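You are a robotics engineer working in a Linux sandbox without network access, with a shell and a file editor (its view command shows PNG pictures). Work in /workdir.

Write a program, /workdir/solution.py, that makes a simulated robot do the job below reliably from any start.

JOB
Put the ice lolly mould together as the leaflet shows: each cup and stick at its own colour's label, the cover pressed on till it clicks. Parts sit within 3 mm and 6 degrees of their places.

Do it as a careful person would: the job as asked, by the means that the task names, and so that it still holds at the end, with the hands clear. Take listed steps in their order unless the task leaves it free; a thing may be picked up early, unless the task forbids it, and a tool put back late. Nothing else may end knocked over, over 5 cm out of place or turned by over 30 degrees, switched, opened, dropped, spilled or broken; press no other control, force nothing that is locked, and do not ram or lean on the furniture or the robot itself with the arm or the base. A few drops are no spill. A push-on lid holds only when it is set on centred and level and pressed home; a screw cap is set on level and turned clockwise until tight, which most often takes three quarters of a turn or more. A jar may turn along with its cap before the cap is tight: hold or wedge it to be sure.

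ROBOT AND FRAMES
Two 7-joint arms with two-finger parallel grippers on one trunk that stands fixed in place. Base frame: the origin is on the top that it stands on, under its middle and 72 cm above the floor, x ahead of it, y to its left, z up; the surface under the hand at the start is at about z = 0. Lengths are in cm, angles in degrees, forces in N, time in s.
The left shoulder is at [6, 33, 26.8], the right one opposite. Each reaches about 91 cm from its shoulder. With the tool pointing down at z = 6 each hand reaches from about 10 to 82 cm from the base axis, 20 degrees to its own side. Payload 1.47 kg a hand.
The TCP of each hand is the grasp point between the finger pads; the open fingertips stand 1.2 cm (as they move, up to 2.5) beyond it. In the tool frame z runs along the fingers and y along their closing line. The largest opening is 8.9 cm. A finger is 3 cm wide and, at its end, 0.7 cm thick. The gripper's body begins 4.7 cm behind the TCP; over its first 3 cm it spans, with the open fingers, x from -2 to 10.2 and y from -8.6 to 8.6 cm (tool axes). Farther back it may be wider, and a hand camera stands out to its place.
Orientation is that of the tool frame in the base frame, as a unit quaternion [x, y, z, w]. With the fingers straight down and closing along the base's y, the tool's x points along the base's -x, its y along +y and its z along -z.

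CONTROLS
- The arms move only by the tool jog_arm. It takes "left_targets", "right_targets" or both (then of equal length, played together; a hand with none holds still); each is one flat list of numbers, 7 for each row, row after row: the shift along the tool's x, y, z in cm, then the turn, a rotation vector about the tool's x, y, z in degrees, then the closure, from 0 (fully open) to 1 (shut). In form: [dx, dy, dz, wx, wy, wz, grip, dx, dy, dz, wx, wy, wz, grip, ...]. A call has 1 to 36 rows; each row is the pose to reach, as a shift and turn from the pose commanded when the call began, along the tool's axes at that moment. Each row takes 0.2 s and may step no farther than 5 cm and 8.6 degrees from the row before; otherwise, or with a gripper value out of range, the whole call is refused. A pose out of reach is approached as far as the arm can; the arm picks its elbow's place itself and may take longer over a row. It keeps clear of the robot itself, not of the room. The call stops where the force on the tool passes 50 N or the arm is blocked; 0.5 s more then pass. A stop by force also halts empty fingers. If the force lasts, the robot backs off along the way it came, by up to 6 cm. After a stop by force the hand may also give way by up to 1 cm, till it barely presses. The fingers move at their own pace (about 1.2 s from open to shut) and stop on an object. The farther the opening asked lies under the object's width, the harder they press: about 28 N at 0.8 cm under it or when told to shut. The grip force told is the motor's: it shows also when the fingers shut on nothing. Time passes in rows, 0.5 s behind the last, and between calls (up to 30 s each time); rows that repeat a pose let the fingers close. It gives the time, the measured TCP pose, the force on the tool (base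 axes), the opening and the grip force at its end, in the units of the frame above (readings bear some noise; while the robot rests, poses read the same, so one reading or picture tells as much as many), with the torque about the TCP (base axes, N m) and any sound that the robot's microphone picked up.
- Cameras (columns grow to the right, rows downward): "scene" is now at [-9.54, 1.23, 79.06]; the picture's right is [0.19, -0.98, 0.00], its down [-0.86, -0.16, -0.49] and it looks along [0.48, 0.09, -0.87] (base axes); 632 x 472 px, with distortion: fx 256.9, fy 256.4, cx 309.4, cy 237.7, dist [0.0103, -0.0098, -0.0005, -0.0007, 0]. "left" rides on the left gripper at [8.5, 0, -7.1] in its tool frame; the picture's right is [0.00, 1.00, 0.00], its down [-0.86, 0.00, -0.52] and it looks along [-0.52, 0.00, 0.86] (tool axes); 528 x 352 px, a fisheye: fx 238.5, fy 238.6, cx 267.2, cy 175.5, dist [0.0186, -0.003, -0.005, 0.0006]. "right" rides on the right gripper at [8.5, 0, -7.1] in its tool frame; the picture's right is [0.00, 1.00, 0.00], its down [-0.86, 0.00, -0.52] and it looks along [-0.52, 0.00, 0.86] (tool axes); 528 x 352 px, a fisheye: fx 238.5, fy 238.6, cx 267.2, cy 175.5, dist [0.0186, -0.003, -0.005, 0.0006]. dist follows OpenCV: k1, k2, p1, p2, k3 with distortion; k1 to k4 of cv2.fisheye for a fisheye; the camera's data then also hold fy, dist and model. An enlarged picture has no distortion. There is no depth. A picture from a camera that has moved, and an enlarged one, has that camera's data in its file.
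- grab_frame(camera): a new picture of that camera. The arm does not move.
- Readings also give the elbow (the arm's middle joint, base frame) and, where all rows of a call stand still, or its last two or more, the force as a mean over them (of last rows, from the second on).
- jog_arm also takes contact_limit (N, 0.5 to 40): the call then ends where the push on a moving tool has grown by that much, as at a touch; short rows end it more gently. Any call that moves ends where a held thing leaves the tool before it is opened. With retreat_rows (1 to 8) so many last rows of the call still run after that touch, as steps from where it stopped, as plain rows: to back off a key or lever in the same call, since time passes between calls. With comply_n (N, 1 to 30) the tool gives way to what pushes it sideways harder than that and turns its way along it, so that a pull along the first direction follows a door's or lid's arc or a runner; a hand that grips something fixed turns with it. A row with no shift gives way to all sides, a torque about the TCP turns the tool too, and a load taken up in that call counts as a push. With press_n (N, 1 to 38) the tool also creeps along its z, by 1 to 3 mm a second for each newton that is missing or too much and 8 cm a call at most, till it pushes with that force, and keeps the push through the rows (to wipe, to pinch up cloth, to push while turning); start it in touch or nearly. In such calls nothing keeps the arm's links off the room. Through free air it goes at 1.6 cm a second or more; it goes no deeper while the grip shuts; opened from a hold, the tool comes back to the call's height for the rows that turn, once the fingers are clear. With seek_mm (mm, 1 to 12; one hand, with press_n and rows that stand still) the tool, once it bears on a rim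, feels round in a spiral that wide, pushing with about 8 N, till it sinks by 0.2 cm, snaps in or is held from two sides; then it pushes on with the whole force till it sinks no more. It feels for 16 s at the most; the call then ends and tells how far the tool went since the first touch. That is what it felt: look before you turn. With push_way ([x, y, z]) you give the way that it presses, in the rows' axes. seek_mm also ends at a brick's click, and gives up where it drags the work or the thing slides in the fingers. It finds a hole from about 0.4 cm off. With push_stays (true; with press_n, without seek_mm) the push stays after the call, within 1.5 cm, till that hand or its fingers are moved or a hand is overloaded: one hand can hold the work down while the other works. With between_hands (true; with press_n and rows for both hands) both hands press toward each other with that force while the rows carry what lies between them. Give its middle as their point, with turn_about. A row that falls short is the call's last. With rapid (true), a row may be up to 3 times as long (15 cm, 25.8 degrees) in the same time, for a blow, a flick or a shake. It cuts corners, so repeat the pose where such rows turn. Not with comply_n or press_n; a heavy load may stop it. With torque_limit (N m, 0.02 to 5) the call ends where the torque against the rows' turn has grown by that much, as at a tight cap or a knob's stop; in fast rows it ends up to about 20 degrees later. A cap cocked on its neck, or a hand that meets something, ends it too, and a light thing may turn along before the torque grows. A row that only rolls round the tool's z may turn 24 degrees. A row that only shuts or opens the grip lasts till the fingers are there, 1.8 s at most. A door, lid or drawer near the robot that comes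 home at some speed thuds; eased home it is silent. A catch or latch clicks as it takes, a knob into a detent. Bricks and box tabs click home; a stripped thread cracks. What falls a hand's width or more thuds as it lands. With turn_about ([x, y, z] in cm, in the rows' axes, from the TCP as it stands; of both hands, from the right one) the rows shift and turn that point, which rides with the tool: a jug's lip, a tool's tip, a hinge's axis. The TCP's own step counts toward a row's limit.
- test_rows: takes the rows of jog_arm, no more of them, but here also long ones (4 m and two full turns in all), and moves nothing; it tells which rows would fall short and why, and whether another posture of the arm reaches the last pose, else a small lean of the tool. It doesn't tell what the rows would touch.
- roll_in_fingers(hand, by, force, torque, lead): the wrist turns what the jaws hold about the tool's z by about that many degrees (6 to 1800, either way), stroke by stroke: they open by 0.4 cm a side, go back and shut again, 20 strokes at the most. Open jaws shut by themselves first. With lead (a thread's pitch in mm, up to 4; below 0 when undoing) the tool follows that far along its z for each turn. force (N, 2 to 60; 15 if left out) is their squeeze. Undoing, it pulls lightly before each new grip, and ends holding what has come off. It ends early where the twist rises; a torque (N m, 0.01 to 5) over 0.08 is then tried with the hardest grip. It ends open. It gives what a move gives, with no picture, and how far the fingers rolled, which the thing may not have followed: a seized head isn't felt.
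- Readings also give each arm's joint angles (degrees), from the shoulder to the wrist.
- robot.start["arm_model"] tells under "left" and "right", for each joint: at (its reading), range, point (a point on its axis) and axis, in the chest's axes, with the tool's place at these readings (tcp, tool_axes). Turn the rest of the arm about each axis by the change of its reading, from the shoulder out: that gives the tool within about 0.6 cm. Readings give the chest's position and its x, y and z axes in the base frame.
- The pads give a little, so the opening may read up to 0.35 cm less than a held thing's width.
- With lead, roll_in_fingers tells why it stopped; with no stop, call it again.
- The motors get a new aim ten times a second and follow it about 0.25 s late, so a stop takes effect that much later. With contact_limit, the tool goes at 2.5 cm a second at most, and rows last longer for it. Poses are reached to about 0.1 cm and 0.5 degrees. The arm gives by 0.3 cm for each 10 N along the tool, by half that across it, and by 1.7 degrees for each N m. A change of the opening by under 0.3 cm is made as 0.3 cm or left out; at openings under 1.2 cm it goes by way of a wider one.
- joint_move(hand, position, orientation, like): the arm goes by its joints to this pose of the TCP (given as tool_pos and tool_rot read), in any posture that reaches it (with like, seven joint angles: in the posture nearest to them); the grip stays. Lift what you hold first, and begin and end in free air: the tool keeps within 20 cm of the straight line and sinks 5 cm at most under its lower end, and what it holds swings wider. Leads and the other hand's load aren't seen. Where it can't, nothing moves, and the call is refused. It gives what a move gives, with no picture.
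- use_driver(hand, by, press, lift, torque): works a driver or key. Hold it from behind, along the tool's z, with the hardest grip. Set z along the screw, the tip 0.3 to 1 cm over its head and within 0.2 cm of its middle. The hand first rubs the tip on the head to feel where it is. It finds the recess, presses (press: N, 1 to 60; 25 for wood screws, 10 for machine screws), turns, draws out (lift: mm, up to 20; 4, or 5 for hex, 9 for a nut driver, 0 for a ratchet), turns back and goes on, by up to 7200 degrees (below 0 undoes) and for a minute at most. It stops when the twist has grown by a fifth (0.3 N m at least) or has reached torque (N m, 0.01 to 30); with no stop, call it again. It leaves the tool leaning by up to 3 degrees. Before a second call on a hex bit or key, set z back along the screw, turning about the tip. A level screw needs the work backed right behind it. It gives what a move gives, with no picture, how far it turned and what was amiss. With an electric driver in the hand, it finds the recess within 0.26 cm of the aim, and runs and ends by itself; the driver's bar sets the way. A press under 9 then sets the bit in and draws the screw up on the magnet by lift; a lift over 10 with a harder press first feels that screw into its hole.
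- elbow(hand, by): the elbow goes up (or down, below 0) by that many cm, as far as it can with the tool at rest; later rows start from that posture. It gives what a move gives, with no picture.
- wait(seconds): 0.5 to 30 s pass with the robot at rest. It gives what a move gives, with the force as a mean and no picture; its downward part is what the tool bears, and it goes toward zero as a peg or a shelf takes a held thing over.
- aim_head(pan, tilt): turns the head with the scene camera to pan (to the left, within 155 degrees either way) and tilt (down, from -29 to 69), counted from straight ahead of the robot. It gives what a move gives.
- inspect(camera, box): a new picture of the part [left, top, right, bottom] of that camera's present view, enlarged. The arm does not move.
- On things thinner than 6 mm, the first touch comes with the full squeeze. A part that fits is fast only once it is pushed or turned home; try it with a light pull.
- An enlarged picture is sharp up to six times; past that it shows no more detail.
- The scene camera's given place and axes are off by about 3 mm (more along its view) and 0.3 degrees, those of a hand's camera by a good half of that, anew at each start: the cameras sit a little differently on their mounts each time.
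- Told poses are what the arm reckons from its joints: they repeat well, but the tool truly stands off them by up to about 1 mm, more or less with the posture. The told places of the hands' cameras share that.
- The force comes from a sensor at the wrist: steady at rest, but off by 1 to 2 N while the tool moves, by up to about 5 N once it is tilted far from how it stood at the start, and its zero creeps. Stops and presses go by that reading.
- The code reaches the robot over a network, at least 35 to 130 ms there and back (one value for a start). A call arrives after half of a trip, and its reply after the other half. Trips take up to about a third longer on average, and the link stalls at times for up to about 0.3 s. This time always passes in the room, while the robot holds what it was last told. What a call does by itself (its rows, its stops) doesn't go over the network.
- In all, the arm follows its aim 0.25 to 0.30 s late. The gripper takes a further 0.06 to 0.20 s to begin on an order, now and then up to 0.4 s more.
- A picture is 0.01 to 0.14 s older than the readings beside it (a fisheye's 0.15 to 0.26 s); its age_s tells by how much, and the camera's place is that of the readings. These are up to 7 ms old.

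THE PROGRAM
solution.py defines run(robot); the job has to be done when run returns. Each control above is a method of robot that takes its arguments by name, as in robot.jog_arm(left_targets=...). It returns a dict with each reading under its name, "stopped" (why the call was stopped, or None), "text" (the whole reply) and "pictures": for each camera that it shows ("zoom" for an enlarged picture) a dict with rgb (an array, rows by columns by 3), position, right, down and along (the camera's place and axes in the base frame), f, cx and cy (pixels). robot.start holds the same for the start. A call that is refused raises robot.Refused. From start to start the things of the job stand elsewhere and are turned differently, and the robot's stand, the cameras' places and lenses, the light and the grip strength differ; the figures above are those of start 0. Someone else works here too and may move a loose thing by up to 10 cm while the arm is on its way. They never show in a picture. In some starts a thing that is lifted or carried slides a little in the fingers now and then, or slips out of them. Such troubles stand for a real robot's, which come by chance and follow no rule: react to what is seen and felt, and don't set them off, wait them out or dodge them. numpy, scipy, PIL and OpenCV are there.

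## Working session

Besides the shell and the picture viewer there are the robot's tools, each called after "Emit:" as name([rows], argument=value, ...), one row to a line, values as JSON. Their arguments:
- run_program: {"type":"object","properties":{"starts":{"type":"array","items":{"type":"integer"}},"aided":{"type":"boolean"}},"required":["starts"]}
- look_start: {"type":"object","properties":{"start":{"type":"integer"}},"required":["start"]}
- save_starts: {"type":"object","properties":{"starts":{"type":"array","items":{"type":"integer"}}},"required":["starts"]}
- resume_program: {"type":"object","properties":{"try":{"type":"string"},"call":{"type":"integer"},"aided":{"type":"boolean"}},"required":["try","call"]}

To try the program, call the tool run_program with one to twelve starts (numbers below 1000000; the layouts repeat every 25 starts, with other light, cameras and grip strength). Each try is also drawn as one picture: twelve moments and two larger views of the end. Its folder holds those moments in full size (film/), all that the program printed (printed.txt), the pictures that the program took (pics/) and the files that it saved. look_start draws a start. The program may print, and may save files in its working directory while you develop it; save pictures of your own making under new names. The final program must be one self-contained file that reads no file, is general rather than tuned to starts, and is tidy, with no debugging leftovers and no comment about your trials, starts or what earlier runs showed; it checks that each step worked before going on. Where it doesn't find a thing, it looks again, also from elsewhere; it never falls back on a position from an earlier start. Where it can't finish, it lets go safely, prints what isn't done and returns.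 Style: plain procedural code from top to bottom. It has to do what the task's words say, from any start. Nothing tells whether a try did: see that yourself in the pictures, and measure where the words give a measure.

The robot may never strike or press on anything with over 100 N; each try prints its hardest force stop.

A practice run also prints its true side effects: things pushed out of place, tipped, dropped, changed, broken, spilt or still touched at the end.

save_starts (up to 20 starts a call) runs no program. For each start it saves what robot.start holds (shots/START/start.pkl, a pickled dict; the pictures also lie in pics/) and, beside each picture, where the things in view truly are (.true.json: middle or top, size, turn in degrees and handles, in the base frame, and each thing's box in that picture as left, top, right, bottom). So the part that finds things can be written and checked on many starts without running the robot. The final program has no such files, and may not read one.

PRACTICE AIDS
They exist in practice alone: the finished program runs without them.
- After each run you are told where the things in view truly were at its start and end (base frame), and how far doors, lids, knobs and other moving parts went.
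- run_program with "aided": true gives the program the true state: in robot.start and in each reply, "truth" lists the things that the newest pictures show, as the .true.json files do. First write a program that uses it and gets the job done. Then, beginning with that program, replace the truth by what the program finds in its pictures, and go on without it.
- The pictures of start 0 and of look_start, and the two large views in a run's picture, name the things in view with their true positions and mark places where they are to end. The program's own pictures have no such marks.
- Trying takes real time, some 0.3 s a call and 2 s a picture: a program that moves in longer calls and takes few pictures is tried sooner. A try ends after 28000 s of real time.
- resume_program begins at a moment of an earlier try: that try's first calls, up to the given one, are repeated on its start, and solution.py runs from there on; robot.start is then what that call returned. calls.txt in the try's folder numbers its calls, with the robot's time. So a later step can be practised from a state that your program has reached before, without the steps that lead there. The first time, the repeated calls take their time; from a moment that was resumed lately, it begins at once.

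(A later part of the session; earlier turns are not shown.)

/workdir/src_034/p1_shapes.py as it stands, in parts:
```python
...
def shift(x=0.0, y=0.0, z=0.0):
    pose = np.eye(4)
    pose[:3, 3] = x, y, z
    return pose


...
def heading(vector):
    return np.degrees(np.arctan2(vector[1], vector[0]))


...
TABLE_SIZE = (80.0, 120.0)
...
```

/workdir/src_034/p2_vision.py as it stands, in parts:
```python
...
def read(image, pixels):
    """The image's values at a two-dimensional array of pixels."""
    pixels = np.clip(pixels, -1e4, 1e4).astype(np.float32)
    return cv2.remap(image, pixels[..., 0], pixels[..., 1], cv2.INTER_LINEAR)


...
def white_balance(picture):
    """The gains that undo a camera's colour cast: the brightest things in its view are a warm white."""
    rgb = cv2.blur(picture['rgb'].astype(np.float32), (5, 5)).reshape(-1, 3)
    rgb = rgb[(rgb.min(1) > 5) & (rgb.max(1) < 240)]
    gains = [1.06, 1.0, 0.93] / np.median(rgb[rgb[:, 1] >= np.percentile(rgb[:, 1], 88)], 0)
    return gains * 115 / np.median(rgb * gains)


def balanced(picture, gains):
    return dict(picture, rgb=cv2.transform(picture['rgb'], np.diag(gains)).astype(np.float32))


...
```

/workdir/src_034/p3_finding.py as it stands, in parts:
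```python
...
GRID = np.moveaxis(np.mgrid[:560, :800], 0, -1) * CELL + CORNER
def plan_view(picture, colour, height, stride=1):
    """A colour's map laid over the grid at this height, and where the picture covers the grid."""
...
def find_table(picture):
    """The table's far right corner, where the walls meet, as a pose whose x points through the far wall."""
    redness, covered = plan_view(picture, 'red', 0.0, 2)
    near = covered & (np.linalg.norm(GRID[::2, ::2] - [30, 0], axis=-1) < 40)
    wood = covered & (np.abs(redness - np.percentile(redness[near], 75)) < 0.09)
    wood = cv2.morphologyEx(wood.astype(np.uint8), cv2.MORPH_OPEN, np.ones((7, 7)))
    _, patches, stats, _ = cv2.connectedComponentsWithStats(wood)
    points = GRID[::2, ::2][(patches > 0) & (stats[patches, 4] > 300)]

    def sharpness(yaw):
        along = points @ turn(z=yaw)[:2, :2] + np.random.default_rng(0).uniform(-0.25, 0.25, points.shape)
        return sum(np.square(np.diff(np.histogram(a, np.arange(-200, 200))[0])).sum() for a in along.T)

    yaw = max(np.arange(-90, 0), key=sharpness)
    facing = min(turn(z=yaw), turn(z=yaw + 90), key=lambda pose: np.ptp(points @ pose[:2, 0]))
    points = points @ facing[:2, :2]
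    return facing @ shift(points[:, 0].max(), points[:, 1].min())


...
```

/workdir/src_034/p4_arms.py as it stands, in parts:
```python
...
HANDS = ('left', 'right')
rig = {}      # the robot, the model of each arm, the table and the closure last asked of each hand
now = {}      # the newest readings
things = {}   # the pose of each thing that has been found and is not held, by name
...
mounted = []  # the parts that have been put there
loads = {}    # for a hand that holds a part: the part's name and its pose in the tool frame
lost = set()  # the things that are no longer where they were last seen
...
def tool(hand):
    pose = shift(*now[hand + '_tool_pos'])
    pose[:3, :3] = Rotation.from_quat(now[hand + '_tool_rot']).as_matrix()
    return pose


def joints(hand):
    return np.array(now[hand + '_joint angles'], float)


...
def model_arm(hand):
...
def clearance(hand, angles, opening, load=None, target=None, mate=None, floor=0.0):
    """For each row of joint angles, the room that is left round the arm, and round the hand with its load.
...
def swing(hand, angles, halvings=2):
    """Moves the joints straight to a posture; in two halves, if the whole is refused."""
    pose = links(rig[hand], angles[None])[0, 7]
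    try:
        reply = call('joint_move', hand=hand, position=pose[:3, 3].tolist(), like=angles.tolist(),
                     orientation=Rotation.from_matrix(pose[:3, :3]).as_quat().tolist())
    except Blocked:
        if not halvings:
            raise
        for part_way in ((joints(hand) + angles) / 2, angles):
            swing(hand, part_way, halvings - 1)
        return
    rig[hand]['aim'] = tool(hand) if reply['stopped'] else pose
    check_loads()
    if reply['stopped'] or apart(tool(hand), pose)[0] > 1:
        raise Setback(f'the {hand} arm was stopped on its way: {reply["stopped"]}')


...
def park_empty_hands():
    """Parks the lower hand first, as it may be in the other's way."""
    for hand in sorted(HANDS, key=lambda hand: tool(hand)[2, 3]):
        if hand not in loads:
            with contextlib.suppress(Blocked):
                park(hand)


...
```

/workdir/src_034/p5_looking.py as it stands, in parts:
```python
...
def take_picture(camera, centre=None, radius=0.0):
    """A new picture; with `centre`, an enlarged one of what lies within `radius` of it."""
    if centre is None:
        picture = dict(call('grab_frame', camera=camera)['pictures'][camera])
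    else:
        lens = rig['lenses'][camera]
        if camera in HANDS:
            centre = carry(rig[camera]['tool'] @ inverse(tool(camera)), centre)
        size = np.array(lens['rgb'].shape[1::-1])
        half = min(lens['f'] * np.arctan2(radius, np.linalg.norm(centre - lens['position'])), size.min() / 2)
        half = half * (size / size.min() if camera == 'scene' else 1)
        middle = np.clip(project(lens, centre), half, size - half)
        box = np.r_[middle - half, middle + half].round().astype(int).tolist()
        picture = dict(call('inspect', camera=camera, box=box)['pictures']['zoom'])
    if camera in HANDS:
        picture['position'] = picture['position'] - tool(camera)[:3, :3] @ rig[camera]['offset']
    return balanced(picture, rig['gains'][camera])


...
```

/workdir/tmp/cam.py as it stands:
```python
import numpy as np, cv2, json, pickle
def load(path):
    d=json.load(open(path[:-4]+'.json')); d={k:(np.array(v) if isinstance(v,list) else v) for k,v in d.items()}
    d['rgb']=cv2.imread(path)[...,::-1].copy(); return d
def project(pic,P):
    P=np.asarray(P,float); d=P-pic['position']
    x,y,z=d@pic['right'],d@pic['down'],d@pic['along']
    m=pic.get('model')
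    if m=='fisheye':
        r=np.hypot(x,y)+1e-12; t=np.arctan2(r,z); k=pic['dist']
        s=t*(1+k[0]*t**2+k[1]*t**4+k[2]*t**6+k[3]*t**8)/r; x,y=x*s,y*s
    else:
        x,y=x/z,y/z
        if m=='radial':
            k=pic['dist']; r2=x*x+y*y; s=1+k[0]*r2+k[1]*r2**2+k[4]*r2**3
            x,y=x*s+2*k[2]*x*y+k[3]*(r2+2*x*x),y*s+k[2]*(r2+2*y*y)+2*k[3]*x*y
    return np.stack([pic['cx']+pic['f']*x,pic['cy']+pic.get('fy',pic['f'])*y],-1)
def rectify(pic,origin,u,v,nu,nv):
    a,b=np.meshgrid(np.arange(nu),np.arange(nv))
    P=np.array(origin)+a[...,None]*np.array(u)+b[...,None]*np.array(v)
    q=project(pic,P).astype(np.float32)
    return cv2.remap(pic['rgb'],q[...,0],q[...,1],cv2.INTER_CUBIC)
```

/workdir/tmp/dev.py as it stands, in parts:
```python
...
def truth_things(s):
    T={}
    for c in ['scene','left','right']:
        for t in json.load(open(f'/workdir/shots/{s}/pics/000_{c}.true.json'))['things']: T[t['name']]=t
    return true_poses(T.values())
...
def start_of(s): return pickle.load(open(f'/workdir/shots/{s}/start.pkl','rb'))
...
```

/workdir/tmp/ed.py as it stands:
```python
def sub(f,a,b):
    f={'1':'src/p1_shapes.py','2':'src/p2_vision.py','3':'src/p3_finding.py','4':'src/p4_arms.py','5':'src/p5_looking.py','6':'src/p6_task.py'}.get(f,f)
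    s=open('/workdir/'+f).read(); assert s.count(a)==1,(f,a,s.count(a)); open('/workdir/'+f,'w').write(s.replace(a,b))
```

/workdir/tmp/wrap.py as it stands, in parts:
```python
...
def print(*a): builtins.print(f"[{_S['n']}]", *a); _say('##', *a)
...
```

View /workdir/tmp/a.png

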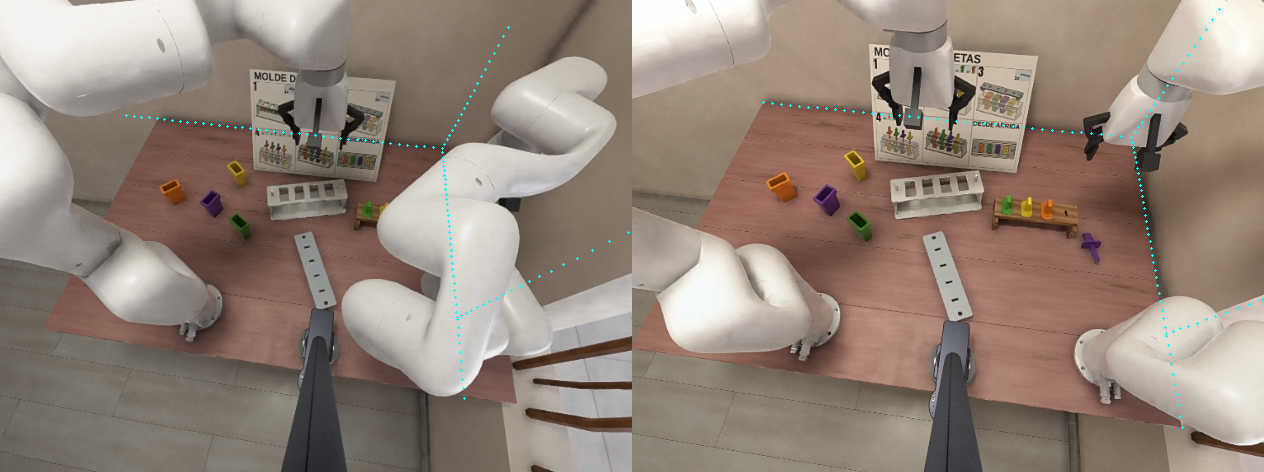

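```bash
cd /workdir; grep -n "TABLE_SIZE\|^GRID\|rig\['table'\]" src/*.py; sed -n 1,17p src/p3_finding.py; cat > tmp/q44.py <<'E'
exec(open('/workdir/tmp/dev.py').read())
np.set_printoptions(precision=1,suppress=True,linewidth=200)
def ext(picture):
    redness, covered = plan_view(picture, 'red', 0.0, 2)
    near = covered & (np.linalg.norm(GRID[::2, ::2] - [30, 0], axis=-1) < 40)
    wood = covered & (np.abs(redness - np.percentile(redness[near], 75)) < 0.09)
    wood = cv2.morphologyEx(wood.astype(np.uint8), cv2.MORPH_OPEN, np.ones((7, 7)))
    _, patches, stats, _ = cv2.connectedComponentsWithStats(wood)
    return GRID[::2, ::2][(patches > 0) & (stats[patches, 4] > 300)]
S=sorted((int(f.split('/')[-2]) for f in glob.glob('/workdir/shots/*/start.pkl')),key=lambda s:(s%25,s))
out={}
for s in S:
    st=start_of(s)
    pic=balanced(st['pictures']['scene'],white_balance(st['pictures']['scene']))
    tb=find_table(pic); p=ext(pic)@tb[:2,:2]
    out.setdefault(s%25,[]).append(f"{s}:[{heading(tb[:3,0]):.0f} x{p[:,0].max():.1f}/{np.ptp(p[:,0]):.0f} y{p[:,1].min():.1f}/{np.ptp(p[:,1]):.0f}]")
for k in out: print(k,' '.join(out[k]))
E
export OMP_NUM_THREADS=1; python tmp/q44.py
```

```text
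src/p1_shapes.py:113:TABLE_SIZE = (80.0, 120.0)
src/p3_finding.py:6:GRID = np.moveaxis(np.mgrid[:560, :800], 0, -1) * CELL + CORNER
src/p4_arms.py:147:    x, y, z = np.moveaxis(carry(inverse(rig['table']), centres), -1, 0)
src/p5_looking.py:118:    x, y, _ = carry(inverse(rig['table']), middle)
src/p5_looking.py:119:    return (-TABLE_SIZE[0] < x < 0 < y < TABLE_SIZE[1] and is_in_view(picture, name, pose)
src/p5_looking.py:221:    pictures = [take_picture('scene', carry(rig['table'], [-40, y, 3]), 32) for y in (25, 55, 85)]
src/p5_looking.py:226:    spots = [carry(rig['table'], [x, y, 0]) for x in (-28, -52) for y in (18, 42, 66, 90)]
src/p6_task.py:352:    spots = carry(rig['table'], [(x, y, 0) for x in range(-62, -15, 4) for y in range(14, 107, 4)])
src/p6_task.py:476:    rig['table'] = find_table(overview)

# ---------------------------------------------------------------- finding things anywhere on the table

# The table's plane is searched on this grid.
CORNER, CELL = np.array([-25.0, -100.0]), 0.25
GRID = np.moveaxis(np.mgrid[:560, :800], 0, -1) * CELL + CORNER


def plan_view(picture, colour, height, stride=1):
    """A colour's map laid over the grid at this height, and where the picture covers the grid."""
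    grid = GRID[::stride, ::stride]
    if (height, stride) not in picture:
        picture[height, stride] = project(picture, np.dstack([grid, np.full(grid.shape[:2], height)]))
    pixels = picture[height, stride]
    return read(tint(picture, colour), pixels), in_frame(picture, pixels)


0 0:[0 x75.5/80 y-43.5/120] 100:[0 x74.0/80 y-43.0/120] 125:[0 x74.0/80 y-43.5/119] 150:[0 x74.5/80 y-43.0/120] 175:[0 x75.0/80 y-42.5/120]
1 1:[0 x74.0/80 y-48.0/119] 101:[0 x75.5/80 y-48.0/120] 126:[0 x74.5/80 y-48.5/120] 151:[0 x75.0/80 y-49.5/120] 176:[0 x75.0/80 y-49.0/120]
2 2:[0 x75.0/80 y-53.0/120] 102:[0 x74.0/80 y-53.0/120] 127:[0 x75.0/80 y-53.5/120] 152:[0 x75.0/80 y-53.5/120] 177:[0 x75.5/80 y-53.0/120]
3 3:[0 x73.0/79 y-43.0/119] 103:[0 x75.0/80 y-42.5/120] 128:[0 x75.0/80 y-43.0/120] 153:[0 x75.0/80 y-43.0/120] 178:[0 x74.5/80 y-43.0/120]
4 4:[0 x74.5/80 y-43.5/120] 104:[0 x75.0/80 y-42.5/120] 129:[0 x74.0/80 y-42.5/120] 154:[0 x73.5/80 y-43.0/119] 179:[0 x74.0/80 y-44.0/120]
5 5:[0 x73.5/80 y-43.0/120] 105:[0 x74.5/80 y-44.0/120] 130:[0 x75.5/80 y-43.0/120] 155:[0 x74.0/79 y-43.0/119] 180:[0 x74.0/80 y-42.5/119]
6 6:[-44 x56.2/81 y-42.6/120] 106:[-45 x55.2/81 y-41.4/118] 131:[-45 x54.4/80 y-37.5/115] 156:[-44 x55.7/82 y-42.9/120] 181:[-45 x54.1/79 y-43.1/120]
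7 7:[0 x74.0/80 y-43.0/120] 107:[0 x75.0/80 y-44.0/120] 132:[0 x75.0/80 y-43.0/120] 157:[0 x74.5/80 y-44.0/120] 182:[0 x74.5/80 y-42.5/120]
8 8:[0 x74.5/80 y-42.5/120] 108:[0 x74.0/79 y-42.5/119] 133:[0 x74.5/80 y-43.0/120] 158:[0 x74.5/80 y-43.0/120] 183:[0 x74.0/80 y-43.0/120]
9 9:[0 x74.5/80 y-62.5/119] 109:[0 x74.0/80 y-63.5/120] 134:[0 x73.5/79 y-62.5/118] 159:[0 x74.0/80 y-63.5/120] 184:[0 x74.0/79 y-63.0/119]
10 10:[0 x75.0/80 y-44.0/120] 110:[0 x74.5/80 y-42.5/120] 135:[0 x74.5/80 y-43.5/119] 160:[0 x76.0/81 y-43.5/121] 185:[0 x74.0/80 y-43.0/119]
11 11:[0 x74.0/80 y-42.5/118] 111:[0 x75.0/80 y-43.5/120] 136:[0 x75.0/80 y-43.0/120] 161:[0 x74.5/80 y-43.5/120] 186:[0 x74.0/80 y-43.0/120]
12 12:[0 x74.0/79 y-53.0/120] 37:[0 x76.0/81 y-53.5/120] 112:[0 x74.5/80 y-53.5/120] 137:[0 x74.5/80 y-52.0/119] 162:[0 x74.5/80 y-52.5/120] 187:[0 x74.5/80 y-53.0/120]
13 13:[0 x74.0/80 y-62.5/120] 113:[0 x75.0/80 y-62.5/118] 138:[0 x73.5/80 y-63.0/120] 163:[0 x75.0/80 y-63.0/121] 188:[0 x73.5/80 y-62.5/119]
14 14:[0 x74.5/80 y-72.0/119] 114:[0 x72.5/78 y-72.0/119] 139:[0 x75.5/80 y-74.0/120] 164:[0 x74.0/79 y-72.5/118] 189:[0 x74.0/80 y-73.0/120]
15 15:[0 x74.0/80 y-43.0/119] 115:[0 x75.0/80 y-42.5/120] 140:[0 x74.5/80 y-42.0/119] 165:[0 x74.0/80 y-43.0/120] 190:[0 x74.5/80 y-43.0/120]
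16 16:[0 x74.0/80 y-48.5/120] 41:[0 x74.5/80 y-47.5/118] 116:[0 x75.0/80 y-48.5/120] 141:[0 x75.5/80 y-49.0/120] 166:[0 x75.0/80 y-48.5/120] 191:[0 x74.5/80 y-48.0/120] 1016:[0 x74.5/80 y-48.0/119] 1041:[0 x74.0/79 y-35.5/107]
17 17:[0 x75.0/80 y-53.5/120] 117:[0 x74.0/79 y-52.5/119] 142:[0 x74.0/80 y-53.0/120] 167:[1 x75.5/81 y-53.8/120] 192:[0 x73.5/80 y-53.0/120]
18 18:[0 x68.5/79 y-47.5/120] 118:[0 x69.5/80 y-48.5/120] 143:[0 x70.5/80 y-48.0/120] 168:[0 x70.0/80 y-49.5/120] 193:[0 x70.0/80 y-48.0/120]
19 19:[0 x74.5/80 y-64.0/120] 119:[0 x75.5/80 y-63.5/120] 144:[0 x74.5/80 y-64.5/120] 169:[0 x74.5/80 y-64.0/120] 194:[0 x74.0/80 y-63.5/120]
20 20:[0 x74.0/80 y-62.5/120] 120:[0 x74.0/80 y-63.5/120] 145:[0 x75.5/80 y-64.0/120] 170:[0 x75.5/80 y-63.0/120] 195:[0 x74.0/80 y-62.0/120]
21 21:[0 x75.0/80 y-43.5/120] 121:[0 x74.0/80 y-43.5/120] 146:[0 x75.0/80 y-43.5/120] 171:[0 x74.0/80 y-43.5/120] 196:[0 x73.0/79 y-42.5/119]
22 22:[0 x75.0/80 y-63.0/120] 122:[0 x74.5/80 y-62.5/120] 147:[0 x74.0/80 y-63.5/120] 172:[0 x76.0/81 y-64.0/121] 197:[0 x74.0/80 y-62.5/119]
23 23:[0 x74.0/80 y-43.0/120] 123:[0 x74.0/80 y-43.0/120] 148:[0 x75.5/80 y-43.0/120] 173:[0 x74.5/80 y-43.0/119] 198:[0 x74.5/80 y-42.5/120]
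24 24:[0 x74.5/80 y-53.5/121] 124:[0 x74.0/80 y-52.5/120] 149:[0 x73.5/79 y-53.5/118] 174:[0 x74.0/80 y-53.0/120]
```

```bash
cd /workdir; cat >> tmp/q44.py <<'E'
E
cat > tmp/q45.py <<'E'
exec(open('/workdir/tmp/q44.py').read().split("S=sorted")[0])
S=sorted((int(f.split('/')[-2]) for f in glob.glob('/workdir/shots/*/start.pkl')),key=lambda s:(s%25,s))
out={}
for s in S:
    st=start_of(s)
    pic=balanced(st['pictures']['scene'],white_balance(st['pictures']['scene']))
    tb=find_table(pic); p=ext(pic)@tb[:2,:2]; y=p[:,1]
    out.setdefault(s%25,[]).append(f"{s}:{np.ptp(y):.0f},{(y<y.min()+4).sum()}/{(y>y.max()-4).sum()}")
for k in out: print(k,' '.join(out[k]))
E
export OMP_NUM_THREADS=1; python tmp/q45.py; nproc
```

```text
0 0:120,828/691 100:120,779/763 125:119,901/739 150:120,833/971 175:120,713/767
1 1:119,852/952 101:120,859/975 126:120,782/780 151:120,782/963 176:120,835/954
2 2:120,631/927 102:120,616/734 127:120,729/815 152:120,820/789 177:120,692/797
3 3:119,914/757 103:120,794/857 128:120,600/938 153:120,847/970 178:120,809/967
4 4:120,733/755 104:120,871/891 129:120,604/822 154:119,812/808 179:120,829/783
5 5:120,724/923 105:120,705/876 130:120,400/883 155:119,868/940 180:119,781/955
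6 6:120,116/1097 106:118,79/1205 131:115,74/1171 156:120,69/751 181:120,758/1299
7 7:120,796/963 107:120,652/780 132:120,697/917 157:120,751/870 182:120,912/939
8 8:120,870/799 108:119,892/699 133:120,809/977 158:120,641/877 183:120,867/875
9 9:119,664/873 109:120,757/894 134:118,751/866 159:120,562/830 184:119,546/895
10 10:120,886/785 110:120,899/862 135:119,908/772 160:121,871/754 185:119,741/731
11 11:118,839/979 111:120,838/972 136:120,747/971 161:120,845/962 186:120,887/907
12 12:120,743/908 37:120,723/937 112:120,678/708 137:119,418/762 162:120,682/899 187:120,620/902
13 13:120,701/239 113:118,648/872 138:120,582/781 163:121,627/729 188:119,738/778
14 14:119,573/873 114:119,467/780 139:120,569/821 164:118,690/865 189:120,590/819
15 15:119,829/789 115:120,866/905 140:119,908/781 165:120,749/967 190:120,898/901
16 16:120,715/786 41:118,731/913 116:120,653/851 141:120,725/960 166:120,719/576 191:120,558/951 1016:119,773/933 1041:107,96/963
17 17:120,716/769 117:119,809/794 142:120,649/946 167:120,731/800 192:120,717/844
18 18:120,891/752 118:120,800/835 143:120,809/762 168:120,750/862 193:120,906/821
19 19:120,554/788 119:120,478/886 144:120,695/789 169:120,539/917 194:120,534/732
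20 20:120,699/874 120:120,693/862 145:120,708/884 170:120,714/794 195:120,540/716
21 21:120,896/802 121:120,702/966 146:120,871/763 171:120,691/788 196:119,736/961
22 22:120,627/858 122:120,469/688 147:120,543/754 172:121,637/792 197:119,706/857
23 23:120,883/779 123:120,882/836 148:120,846/805 173:119,890/974 198:120,708/719
24 24:121,427/903 124:120,527/838 149:118,575/755 174:120,703/909
1
```

Emit:
save_starts(starts=[206,231,256,281,306,331,356,381,216,241,266,291,316,341,366,391,224,249,274,299])

```text
shots/206: start.pkl, pics/000_scene.true.json, pics/000_right.true.json, pics/000_left.true.json
shots/231: start.pkl, pics/000_scene.true.json, pics/000_right.true.json, pics/000_left.true.json
shots/256: start.pkl, pics/000_scene.true.json, pics/000_right.true.json, pics/000_left.true.json
shots/281: start.pkl, pics/000_scene.true.json, pics/000_right.true.json, pics/000_left.true.json
shots/306: start.pkl, pics/000_scene.true.json, pics/000_right.true.json, pics/000_left.true.json
shots/331: start.pkl, pics/000_scene.true.json, pics/000_right.true.json, pics/000_left.true.json
shots/356: start.pkl, pics/000_scene.true.json, pics/000_right.true.json, pics/000_left.true.json
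shots/381: start.pkl, pics/000_scene.true.json, pics/000_right.true.json, pics/000_left.true.json
shots/216: start.pkl, pics/000_scene.true.json, pics/000_right.true.json, pics/000_left.true.json
shots/241: start.pkl, pics/000_scene.true.json, pics/000_right.true.json, pics/000_left.true.json
shots/266: start.pkl, pics/000_scene.true.json, pics/000_right.true.json, pics/000_left.true.json
shots/291: start.pkl, pics/000_scene.true.json, pics/000_right.true.json, pics/000_left.true.json
shots/316: start.pkl, pics/000_scene.true.json, pics/000_right.true.json, pics/000_left.true.json
shots/341: start.pkl, pics/000_scene.true.json, pics/000_right.true.json, pics/000_left.true.json
shots/366: start.pkl, pics/000_scene.true.json, pics/000_right.true.json, pics/000_left.true.json
shots/391: start.pkl, pics/000_scene.true.json, pics/000_right.true.json, pics/000_left.true.json
shots/224: start.pkl, pics/000_scene.true.json, pics/000_right.true.json, pics/000_left.true.json
shots/249: start.pkl, pics/000_scene.true.json, pics/000_right.true.json, pics/000_left.true.json
shots/274: start.pkl, pics/000_scene.true.json, pics/000_right.true.json, pics/000_left.true.json
shots/299: start.pkl, pics/000_scene.true.json, pics/000_right.true.json, pics/000_left.true.json
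```

```bash
cd /workdir; cat > tmp/e1.py <<'E'
exec(open('/workdir/tmp/ed.py').read())
sub('3','''    points = points @ facing[:2, :2]
    return facing @ shift(points[:, 0].max(), points[:, 1].min())
''','''    x, y = (points @ facing[:2, :2]).T
    if 3 * (y < y.min() + 4).sum() < (y > y.max() - 4).sum():  # an arm hides the right edge, so the left one tells
        return facing @ shift(x.max(), min(y.min(), y.max() - TABLE_SIZE[1]))
    return facing @ shift(x.max(), y.min())
''')
E
python tmp/e1.py; cat > tmp/q46.py <<'E'
exec(open('/workdir/tmp/dev.py').read())
S=[int(a) for a in sys.argv[1:]] or sorted((int(f.split('/')[-2]) for f in glob.glob('/workdir/shots/*/start.pkl')),key=lambda s:(s%25,s))
out={}
for s in S:
    st=start_of(s)
    pic=balanced(st['pictures']['scene'],white_balance(st['pictures']['scene']))
    tb=find_table(pic); p=tb[:2,3]
    out.setdefault(s%25,[]).append((s,heading(tb[:3,0]),*p))
for k in out:
    a=np.array(out[k]); m=np.median(a,0); d=np.abs(a-m)
    print(k,len(a),m[1:].round(1),'maxdev',d[:,1:].max(0).round(1),[int(r[0]) for r,e in zip(a,d) if e[1]>1.5 or e[2:].max()>2])
E
export OMP_NUM_THREADS=1; time python tmp/q46.py; time python tmp/fake.py 1041 131 2>&1 | cut -c1-260
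```

```text
0 5 [  0.   74.5 -43. ] maxdev [0.  1.  0.5] []
1 5 [  0.   75.  -48.5] maxdev [0. 1. 1.] []
2 5 [  0.  75. -53.] maxdev [0.  1.  0.5] []
3 5 [  0.  75. -43.] maxdev [0.  2.  0.5] []
4 5 [  0.  74. -43.] maxdev [0. 1. 1.] []
5 5 [  0.  74. -43.] maxdev [0.  1.5 1. ] []
6 13 [-45.    8.2 -68.9] maxdev [1.  2.6 0.8] [6, 156]
7 5 [  0.   74.5 -43. ] maxdev [0.  0.5 1. ] []
8 5 [  0.   74.5 -43. ] maxdev [0.  0.5 0.5] []
9 5 [  0.  74. -63.] maxdev [0.  0.5 0.5] []
10 5 [  0.   74.5 -43.5] maxdev [0.  1.5 1. ] []
11 5 [  0.   74.5 -43. ] maxdev [0.  0.5 0.5] []
12 6 [  0.   74.5 -53. ] maxdev [0.  1.5 1. ] []
13 5 [  0.   74.  -62.5] maxdev [0.  1.  0.5] []
14 5 [  0.   74.  -72.5] maxdev [0.  1.5 1.5] []
15 5 [  0.   74.5 -43. ] maxdev [0.  0.5 1. ] []
16 16 [  0.   75.  -48.2] maxdev [0.  1.  0.8] []
17 5 [  0.  74. -53.] maxdev [1.  2.5 0.6] [167]
18 5 [  0.  70. -48.] maxdev [0.  1.5 1.5] []
19 5 [  0.   74.5 -64. ] maxdev [0.  1.  0.5] []
20 5 [  0.  74. -63.] maxdev [0.  1.5 1. ] []
21 5 [  0.   74.  -43.5] maxdev [0. 1. 1.] []
22 5 [  0.   74.5 -63. ] maxdev [0.  1.5 1. ] []
23 5 [  0.   74.5 -43. ] maxdev [0.  1.  0.5] []
24 8 [  0.   74.2 -53. ] maxdev [0.  1.2 0.5] []
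1041 yC:l0 pC:l0 gC:l0 oC:l0 cover:l0 yS:l0 pS:r0/1.3 pS:l37[[ 0.8  0.5 -0.4]] gS:l0 oS:l0 126 29
   unknown purple stick
131 yC:l0 pC:l0 gC:l0 oC:l0 cover:r0 yS:l0 gS:l0 oS:l0 110 24
real	0m20.328s
user	0m19.114s
sys	0m1.045s

real	0m54.441s
user	0m53.987s
sys	0m0.106s
```

```bash
cd /workdir; cat > tmp/parks.py <<'E'
src=open('/workdir/tmp/fake.py').read().split("for s in [int(a)")[0]; exec(src)
S=[int(a) for a in sys.argv[1:]] or sorted((int(f.split('/')[-2]) for f in glob.glob('/workdir/shots/*/start.pkl')),key=lambda s:(s%25,s))
bad=0
for s in S:
    st=start_of(s); now.clear(); now.update(st); things.clear(); loads.clear(); mounted.clear(); lost.clear()
    pic=balanced(st['pictures']['scene'],white_balance(st['pictures']['scene']))
    rig.update(random=np.random.default_rng(0),table=find_table(pic),setbacks=0)
    for h in HANDS: rig[h]=model_arm(h); rig[h]['aim']=tool(h)
    things['leaflet']=truth_things(s)['leaflet']
    r0={h:min(np.ravel(clearance(h,joints(h)[None],8.9))) for h in HANDS}
    t0=time.time(); park_empty_hands(); dt=time.time()-t0
    hs={h:tool(h)[2,3] for h in HANDS}
    if min(hs.values())<55 or dt>3 or min(r0.values())<-1: bad+=1; print(s,s%25,'start room',{h:round(v,1) for h,v in r0.items()},'z',{h:round(v) for h,v in hs.items()},round(dt,1),flush=True)
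print(len(S),'checked',bad,'flagged')
E
export OMP_NUM_THREADS=1; time python tmp/parks.py
```

```text
0 0 start room {'left': np.float64(17.3), 'right': np.float64(-2.1)} z {'left': 73, 'right': 73} 0.1
100 0 start room {'left': np.float64(17.3), 'right': np.float64(-3.4)} z {'left': 73, 'right': 73} 0.2
125 0 start room {'left': np.float64(16.0), 'right': np.float64(-2.3)} z {'left': 73, 'right': 73} 0.2
150 0 start room {'left': np.float64(15.0), 'right': np.float64(-4.8)} z {'left': 68, 'right': 73} 0.1
175 0 start room {'left': np.float64(17.3), 'right': np.float64(-3.3)} z {'left': 73, 'right': 73} 0.2
1 1 start room {'left': np.float64(17.3), 'right': np.float64(-3.3)} z {'left': 68, 'right': 73} 0.2
101 1 start room {'left': np.float64(15.0), 'right': np.float64(-3.1)} z {'left': 68, 'right': 73} 0.1
126 1 start room {'left': np.float64(17.3), 'right': np.float64(-4.1)} z {'left': 73, 'right': 73} 0.1
151 1 start room {'left': np.float64(11.0), 'right': np.float64(-2.1)} z {'left': 68, 'right': 73} 0.2
176 1 start room {'left': np.float64(15.8), 'right': np.float64(-3.4)} z {'left': 68, 'right': 73} 0.1
2 2 start room {'left': np.float64(16.5), 'right': np.float64(-1.5)} z {'left': 68, 'right': 73} 0.1
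102 2 start room {'left': np.float64(13.0), 'right': np.float64(-2.0)} z {'left': 68, 'right': 73} 0.2
152 2 start room {'left': np.float64(14.1), 'right': np.float64(-2.1)} z {'left': 73, 'right': 73} 0.1
3 3 start room {'left': np.float64(17.3), 'right': np.float64(-5.5)} z {'left': 73, 'right': 73} 0.1
103 3 start room {'left': np.float64(9.4), 'right': np.float64(-3.0)} z {'left': 68, 'right': 73} 0.1
153 3 start room {'left': np.float64(15.5), 'right': np.float64(-4.0)} z {'left': 68, 'right': 73} 0.1
178 3 start room {'left': np.float64(14.7), 'right': np.float64(-2.6)} z {'left': 68, 'right': 73} 0.2
4 4 start room {'left': np.float64(14.4), 'right': np.float64(-2.6)} z {'left': 73, 'right': 73} 0.1
104 4 start room {'left': np.float64(17.3), 'right': np.float64(-3.0)} z {'left': 68, 'right': 73} 0.2
129 4 start room {'left': np.float64(17.3), 'right': np.float64(-3.0)} z {'left': 73, 'right': 73} 0.2
154 4 start room {'left': np.float64(17.3), 'right': np.float64(-4.0)} z {'left': 73, 'right': 73} 0.2
179 4 start room {'left': np.float64(15.4), 'right': np.float64(-2.3)} z {'left': 73, 'right': 73} 0.2
5 5 start room {'left': np.float64(17.1), 'right': np.float64(-3.7)} z {'left': 68, 'right': 73} 0.1
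105 5 start room {'left': np.float64(7.4), 'right': np.float64(-2.2)} z {'left': 68, 'right': 73} 0.1
155 5 start room {'left': np.float64(14.3), 'right': np.float64(-3.1)} z {'left': 68, 'right': 73} 0.1
180 5 start room {'left': np.float64(14.0), 'right': np.float64(-4.0)} z {'left': 68, 'right': 73} 0.1
7 7 start room {'left': np.float64(17.2), 'right': np.float64(-3.6)} z {'left': 68, 'right': 73} 0.2
107 7 start room {'left': np.float64(13.1), 'right': np.float64(-1.9)} z {'left': 73, 'right': 73} 0.1
132 7 start room {'left': np.float64(15.4), 'right': np.float64(-3.0)} z {'left': 68, 'right': 73} 0.2
157 7 start room {'left': np.float64(16.1), 'right': np.float64(-2.8)} z {'left': 68, 'right': 73} 0.2
182 7 start room {'left': np.float64(17.3), 'right': np.float64(-4.5)} z {'left': 68, 'right': 73} 0.1
8 8 start room {'left': np.float64(10.9), 'right': np.float64(-3.3)} z {'left': 73, 'right': 73} 0.2
108 8 start room {'left': np.float64(17.3), 'right': np.float64(-3.3)} z {'left': 73, 'right': 73} 0.2
133 8 start room {'left': np.float64(17.3), 'right': np.float64(-3.6)} z {'left': 68, 'right': 73} 0.2
158 8 start room {'left': np.float64(17.3), 'right': np.float64(-3.3)} z {'left': 73, 'right': 73} 0.2
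183 8 start room {'left': np.float64(17.3), 'right': np.float64(-3.4)} z {'left': 73, 'right': 73} 0.2
10 10 start room {'left': np.float64(9.5), 'right': np.float64(-2.1)} z {'left': 73, 'right': 73} 0.2
110 10 start room {'left': np.float64(11.7), 'right': np.float64(-3.5)} z {'left': 68, 'right': 73} 0.2
135 10 start room {'left': np.float64(16.7), 'right': np.float64(-2.6)} z {'left': 73, 'right': 73} 0.1
160 10 start room {'left': np.float64(14.4), 'right': np.float64(-2.2)} z {'left': 73, 'right': 73} 0.2
185 10 start room {'left': np.float64(16.1), 'right': np.float64(-3.4)} z {'left': 73, 'right': 73} 0.2
11 11 start room {'left': np.float64(14.9), 'right': np.float64(-3.2)} z {'left': 73, 'right': 73} 0.1
111 11 start room {'left': np.float64(10.5), 'right': np.float64(-1.9)} z {'left': 68, 'right': 73} 0.1
136 11 start room {'left': np.float64(6.5), 'right': np.float64(-2.3)} z {'left': 68, 'right': 73} 0.2
161 11 start room {'left': np.float64(16.4), 'right': np.float64(-2.8)} z {'left': 68, 'right': 73} 0.1
186 11 start room {'left': np.float64(15.8), 'right': np.float64(-3.8)} z {'left': 73, 'right': 73} 0.2
12 12 start room {'left': np.float64(15.3), 'right': np.float64(-3.5)} z {'left': 68, 'right': 73} 0.1
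15 15 start room {'left': np.float64(11.9), 'right': np.float64(-3.1)} z {'left': 73, 'right': 73} 0.2
115 15 start room {'left': np.float64(7.1), 'right': np.float64(-2.8)} z {'left': 68, 'right': 73} 0.1
140 15 start room {'left': np.float64(17.3), 'right': np.float64(-4.8)} z {'left': 73, 'right': 73} 0.1
165 15 start room {'left': np.float64(11.0), 'right': np.float64(-3.4)} z {'left': 68, 'right': 73} 0.1
190 15 start room {'left': np.float64(17.3), 'right': np.float64(-2.9)} z {'left': 73, 'right': 73} 0.1
16 16 start room {'left': np.float64(17.3), 'right': np.float64(-3.7)} z {'left': 73, 'right': 73} 0.2
41 16 start room {'left': np.float64(14.3), 'right': np.float64(-3.7)} z {'left': 73, 'right': 73} 0.2
266 16 start room {'left': np.float64(11.7), 'right': np.float64(-1.7)} z {'left': 68, 'right': 73} 0.2
316 16 start room {'left': np.float64(15.9), 'right': np.float64(-3.5)} z {'left': 68, 'right': 73} 0.2
366 16 start room {'left': np.float64(16.5), 'right': np.float64(-3.8)} z {'left': 68, 'right': 73} 0.2
391 16 start room {'left': np.float64(17.3), 'right': np.float64(-3.2)} z {'left': 73, 'right': 73} 0.2
1016 16 start room {'left': np.float64(7.1), 'right': np.float64(-3.4)} z {'left': 73, 'right': 73} 0.2
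117 17 start room {'left': np.float64(14.5), 'right': np.float64(-3.9)} z {'left': 68, 'right': 73} 0.1
142 17 start room {'left': np.float64(10.9), 'right': np.float64(-2.0)} z {'left': 68, 'right': 73} 0.1
167 17 start room {'left': np.float64(16.1), 'right': np.float64(-1.6)} z {'left': 73, 'right': 73} 0.1
192 17 start room {'left': np.float64(14.5), 'right': np.float64(-2.9)} z {'left': 68, 'right': 73} 0.1
18 18 start room {'left': np.float64(10.5), 'right': np.float64(-3.3)} z {'left': 73, 'right': 73} 0.1
118 18 start room {'left': np.float64(14.6), 'right': np.float64(-2.0)} z {'left': 73, 'right': 73} 0.2
143 18 start room {'left': np.float64(14.7), 'right': np.float64(-1.7)} z {'left': 73, 'right': 73} 0.2
168 18 start room {'left': np.float64(15.2), 'right': np.float64(-1.2)} z {'left': 68, 'right': 73} 0.1
193 18 start room {'left': np.float64(17.2), 'right': np.float64(-2.0)} z {'left': 73, 'right': 73} 0.2
21 21 start room {'left': np.float64(16.1), 'right': np.float64(-2.0)} z {'left': 73, 'right': 73} 0.2
121 21 start room {'left': np.float64(17.3), 'right': np.float64(-3.2)} z {'left': 68, 'right': 73} 0.2
146 21 start room {'left': np.float64(16.9), 'right': np.float64(-2.4)} z {'left': 73, 'right': 73} 0.2
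171 21 start room {'left': np.float64(11.8), 'right': np.float64(-2.6)} z {'left': 73, 'right': 73} 0.2
196 21 start room {'left': np.float64(11.4), 'right': np.float64(-3.9)} z {'left': 68, 'right': 73} 0.2
23 23 start room {'left': np.float64(15.0), 'right': np.float64(-2.9)} z {'left': 73, 'right': 73} 0.1
123 23 start room {'left': np.float64(14.9), 'right': np.float64(-3.0)} z {'left': 68, 'right': 73} 0.2
148 23 start room {'left': np.float64(12.3), 'right': np.float64(-2.2)} z {'left': 73, 'right': 73} 0.2
173 23 start room {'left': np.float64(11.1), 'right': np.float64(-2.6)} z {'left': 73, 'right': 73} 0.2
198 23 start room {'left': np.float64(12.2), 'right': np.float64(-2.9)} z {'left': 73, 'right': 73} 0.1
174 24 start room {'left': np.float64(16.0), 'right': np.float64(-3.7)} z {'left': 68, 'right': 73} 0.1
249 24 start room {'left': np.float64(16.6), 'right': np.float64(-2.9)} z {'left': 68, 'right': 73} 0.1
299 24 start room {'left': np.float64(15.2), 'right': np.float64(-1.8)} z {'left': 68, 'right': 73} 0.1
148 checked 81 flagged
real	0m40.314s
user	0m39.279s
sys	0m0.850s
```

Emit:
save_starts(starts=[203,205,228,230,253,255,278,280,212,237,262,287,202,227,217,242,201,226,218,243])

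```text
shots/203: start.pkl, pics/000_scene.true.json, pics/000_right.true.json, pics/000_left.true.json
shots/205: start.pkl, pics/000_scene.true.json, pics/000_right.true.json, pics/000_left.true.json
shots/228: start.pkl, pics/000_scene.true.json, pics/000_right.true.json, pics/000_left.true.json
shots/230: start.pkl, pics/000_scene.true.json, pics/000_right.true.json, pics/000_left.true.json
shots/253: start.pkl, pics/000_scene.true.json, pics/000_right.true.json, pics/000_left.true.json
shots/255: start.pkl, pics/000_scene.true.json, pics/000_right.true.json, pics/000_left.true.json
shots/278: start.pkl, pics/000_scene.true.json, pics/000_right.true.json, pics/000_left.true.json
shots/280: start.pkl, pics/000_scene.true.json, pics/000_right.true.json, pics/000_left.true.json
shots/212: start.pkl, pics/000_scene.true.json, pics/000_right.true.json, pics/000_left.true.json
shots/237: start.pkl, pics/000_scene.true.json, pics/000_right.true.json, pics/000_left.true.json
shots/262: start.pkl, pics/000_scene.true.json, pics/000_right.true.json, pics/000_left.true.json
shots/287: start.pkl, pics/000_scene.true.json, pics/000_right.true.json, pics/000_left.true.json
shots/202: start.pkl, pics/000_scene.true.json, pics/000_right.true.json, pics/000_left.true.json
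shots/227: start.pkl, pics/000_scene.true.json, pics/000_right.true.json, pics/000_left.true.json
shots/217: start.pkl, pics/000_scene.true.json, pics/000_right.true.json, pics/000_left.true.json
shots/242: start.pkl, pics/000_scene.true.json, pics/000_right.true.json, pics/000_left.true.json
shots/201: start.pkl, pics/000_scene.true.json, pics/000_right.true.json, pics/000_left.true.json
shots/226: start.pkl, pics/000_scene.true.json, pics/000_right.true.json, pics/000_left.true.json
shots/218: start.pkl, pics/000_scene.true.json, pics/000_right.true.json, pics/000_left.true.json
shots/243: start.pkl, pics/000_scene.true.json, pics/000_right.true.json, pics/000_left.true.json
```

Emit:
save_starts(starts=[200,204,207,208,210,211,215,221,223,225,229,232,233,235,236,240,246,248,209,214])

```text
shots/200: start.pkl, pics/000_scene.true.json, pics/000_right.true.json, pics/000_left.true.json
shots/204: start.pkl, pics/000_scene.true.json, pics/000_right.true.json, pics/000_left.true.json
shots/207: start.pkl, pics/000_scene.true.json, pics/000_right.true.json, pics/000_left.true.json
shots/208: start.pkl, pics/000_scene.true.json, pics/000_right.true.json, pics/000_left.true.json
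shots/210: start.pkl, pics/000_scene.true.json, pics/000_right.true.json, pics/000_left.true.json
shots/211: start.pkl, pics/000_scene.true.json, pics/000_right.true.json, pics/000_left.true.json
shots/215: start.pkl, pics/000_scene.true.json, pics/000_right.true.json, pics/000_left.true.json
shots/221: start.pkl, pics/000_scene.true.json, pics/000_right.true.json, pics/000_left.true.json
shots/223: start.pkl, pics/000_scene.true.json, pics/000_right.true.json, pics/000_left.true.json
shots/225: start.pkl, pics/000_scene.true.json, pics/000_right.true.json, pics/000_left.true.json
shots/229: start.pkl, pics/000_scene.true.json, pics/000_right.true.json, pics/000_left.true.json
shots/232: start.pkl, pics/000_scene.true.json, pics/000_right.true.json, pics/000_left.true.json
shots/233: start.pkl, pics/000_scene.true.json, pics/000_right.true.json, pics/000_left.true.json
shots/235: start.pkl, pics/000_scene.true.json, pics/000_right.true.json, pics/000_left.true.json
shots/236: start.pkl, pics/000_scene.true.json, pics/000_right.true.json, pics/000_left.true.json
shots/240: start.pkl, pics/000_scene.true.json, pics/000_right.true.json, pics/000_left.true.json
shots/246: start.pkl, pics/000_scene.true.json, pics/000_right.true.json, pics/000_left.true.json
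shots/248: start.pkl, pics/000_scene.true.json, pics/000_right.true.json, pics/000_left.true.json
shots/209: start.pkl, pics/000_scene.true.json, pics/000_right.true.json, pics/000_left.true.json
shots/214: start.pkl, pics/000_scene.true.json, pics/000_right.true.json, pics/000_left.true.json
```

```bash
cd /workdir; sed -i 's/ or min(r0.values())<-1//' tmp/parks.py; export OMP_NUM_THREADS=1; python tmp/parks.py | tail -5; python tmp/q46.py | grep -v '\[\]'; cat runs/036_start1040/printed.txt; echo; cat runs/036_start1038/printed.txt; ls runs/036_start1040/pics | tr '\n' ' ' | cut -c1-200; ls runs/036_start1040/pics | wc -l; grep -n "" runs/036_start1040/calls.txt | awk '{print $1,$2,$4}' | cut -d: -f2 | sed -n '120,260p' | tr '\n' ';' | sed 's/jog_arm/j/g; s/joint_move/M/g; s/grab_frame/G/g; s/inspect/I/g'
```

```text
188 checked 0 flagged
6 13 [-45.    8.2 -68.9] maxdev [1.  2.6 0.8] [6, 156]
Trying again: the purple stick stopped 5.6 cm short of its place.
Trying again: the purple stick stopped 5.3 cm short of its place.
Trying again: the purple stick has slipped out of the fingers.
Trying again: the green stick stopped 5.1 cm short of its place.

Trying again: the yellow cup has to be gripped anew to reach its place.
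Trying again: the green cup stopped 6.7 cm short of its place.
000_left.json 000_left.png 000_right.json 000_right.png 000_scene.json 000_scene.png 008_scene.json 008_scene.png 009_zoom.json 009_zoom.png 010_zoom.json 010_zoom.png 011_zoom.json 011_zoom.png 012_z
148
120 218.3 j;121 221.9 j;122 223.4 j;123 224.8 j;124 227.1 j;125 227.9 j;126 231.0 j;127 231.8 j;128 232.6 j;129 233.5 j;130 234.3 j;131 235.6 j;132 238.7 M;133 240.2 M;134 243.1 M;135 244.7 j;136 244.8 G;137 248.1 j;138 248.2 I;139 249.2 j;140 251.7 j;141 253.3 j;142 255.4 j;143 257.1 M;144 257.2 I;145 257.4 G;146 259.6 j;147 262.0 j;148 262.1 I;149 263.7 j;150 269.0 j;151 270.4 j;152 271.6 j;153 271.7 I;154 277.8 M;155 279.1 M;156 280.4 M;157 281.9 M;158 284.1 M;159 286.1 M;160 287.6 M;161 289.5 j;162 289.6 G;163 292.5 j;164 292.6 I;165 293.6 j;166 296.1 j;167 297.7 j;168 299.8 j;169 301.7 M;170 303.3 M;171 303.4 I;172 303.6 G;173 306.1 j;174 308.7 j;175 308.8 I;176 310.6 j;177 312.2 j;178 313.4 j;179 315.6 M;180 315.7 I;181 315.9 G;182 319.9 j;183 322.5 j;184 322.6 I;185 324.4 j;186 326.1 j;187 327.4 j;188 332.1 M;189 332.2 I;190 333.6 G;191 338.0 j;192 341.2 j;193 341.4 I;194 343.1 j;195 345.2 j;196 346.8 M;197 348.3 M;198 349.7 M;199 349.9 I;200 350.0 I;201 350.1 I;202 362.5 M;203 364.1 M;204 365.4 M;205 366.8 M;206 368.4 M;207 368.5 G;208 371.3 I;209 375.2 M;210 376.2 j;211 376.4 G;212 379.9 j;213 380.0 I;214 381.0 j;215 383.7 j;216 385.3 j;217 387.3 j;218 389.1 M;219 389.3 I;220 389.5 G;221 394.1 j;222 396.5 j;223 396.6 I;224 398.4 j;225 400.3 j;226 401.5 j;227 403.3 M;228 403.4 I;229 403.6 G;230 407.7 j;231 410.1 j;232 410.2 I;233 412.0 j;234 417.4 j;235 419.1 j;236 420.3 j;237 420.4 I;238 425.1 M;239 426.4 M;240 428.4 M;241 430.6 M;242 432.2 M;243 433.8 M;244 435.5 j;245 435.6 G;246 437.6 j;247 437.8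 I;248 438.8 j;249 441.4 j;250 443.0 j;251 445.3 j;252 447.1 M;253 448.5 M;254 448.6 I;255 448.8 G;256 454.2 j;257 456.9 j;258 457.0 I;259 458.8 j;260 463.9 j;
```

View /workdir/runs/036_start1040/film.png

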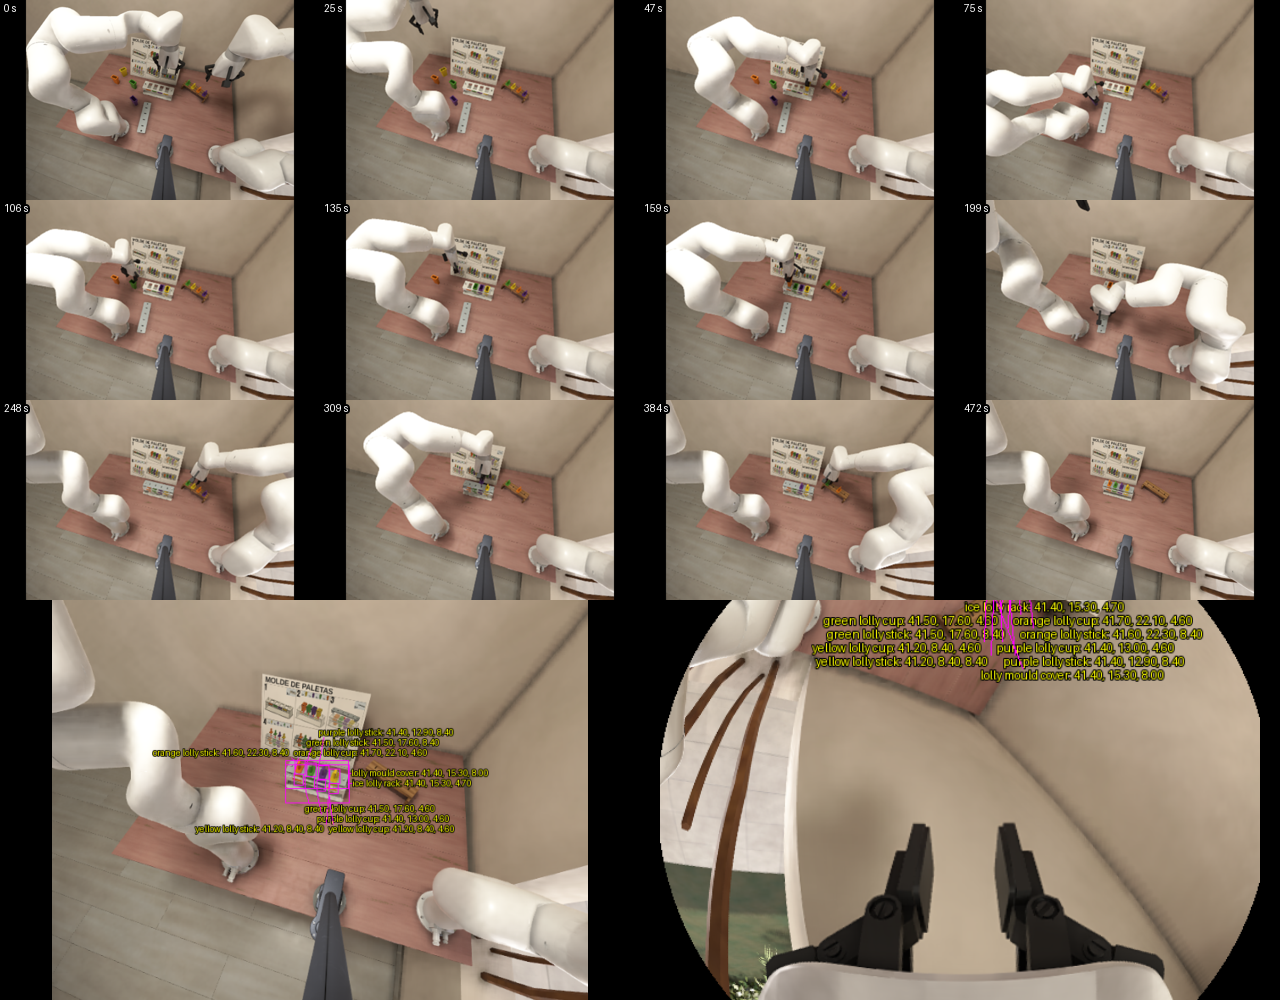

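```bash
cd /workdir/runs/036_start1040/pics; ls *.png | sed -n '38,62p' | tr '\n' ' '; cd /workdir; sed -n 1,12p tmp/m.py
```

```text
165_right.png 168_zoom.png 174_zoom.png 175_right.png 179_zoom.png 184_zoom.png 194_left.png 197_zoom.png 204_zoom.png 205_left.png 209_zoom.png 214_zoom.png 215_left.png 218_zoom.png 224_zoom.png 225_left.png 228_zoom.png 235_zoom.png 236_zoom.png 237_zoom.png 244_right.png 245_zoom.png 248_right.png 250_zoom.png 257_zoom.png import sys,cv2,numpy as np
out=sys.argv[1]; n=int(sys.argv[2]); fs=sys.argv[3:]
ims=[cv2.imread(f) for f in fs]
h=max(i.shape[0] for i in ims); w=max(i.shape[1] for i in ims)
o=[]
for f,i in zip(fs,ims):
    c=np.zeros((h,w,3),np.uint8); c[:i.shape[0],:i.shape[1]]=i
    cv2.putText(c,f.split('/')[-1][:-4],(3,14),0,0.5,(255,255,0),1); o.append(c)
while len(o)%n: o.append(o[0]*0)
cv2.imwrite(out,np.vstack([np.hstack(o[i:i+n]) for i in range(0,len(o),n)]))
```

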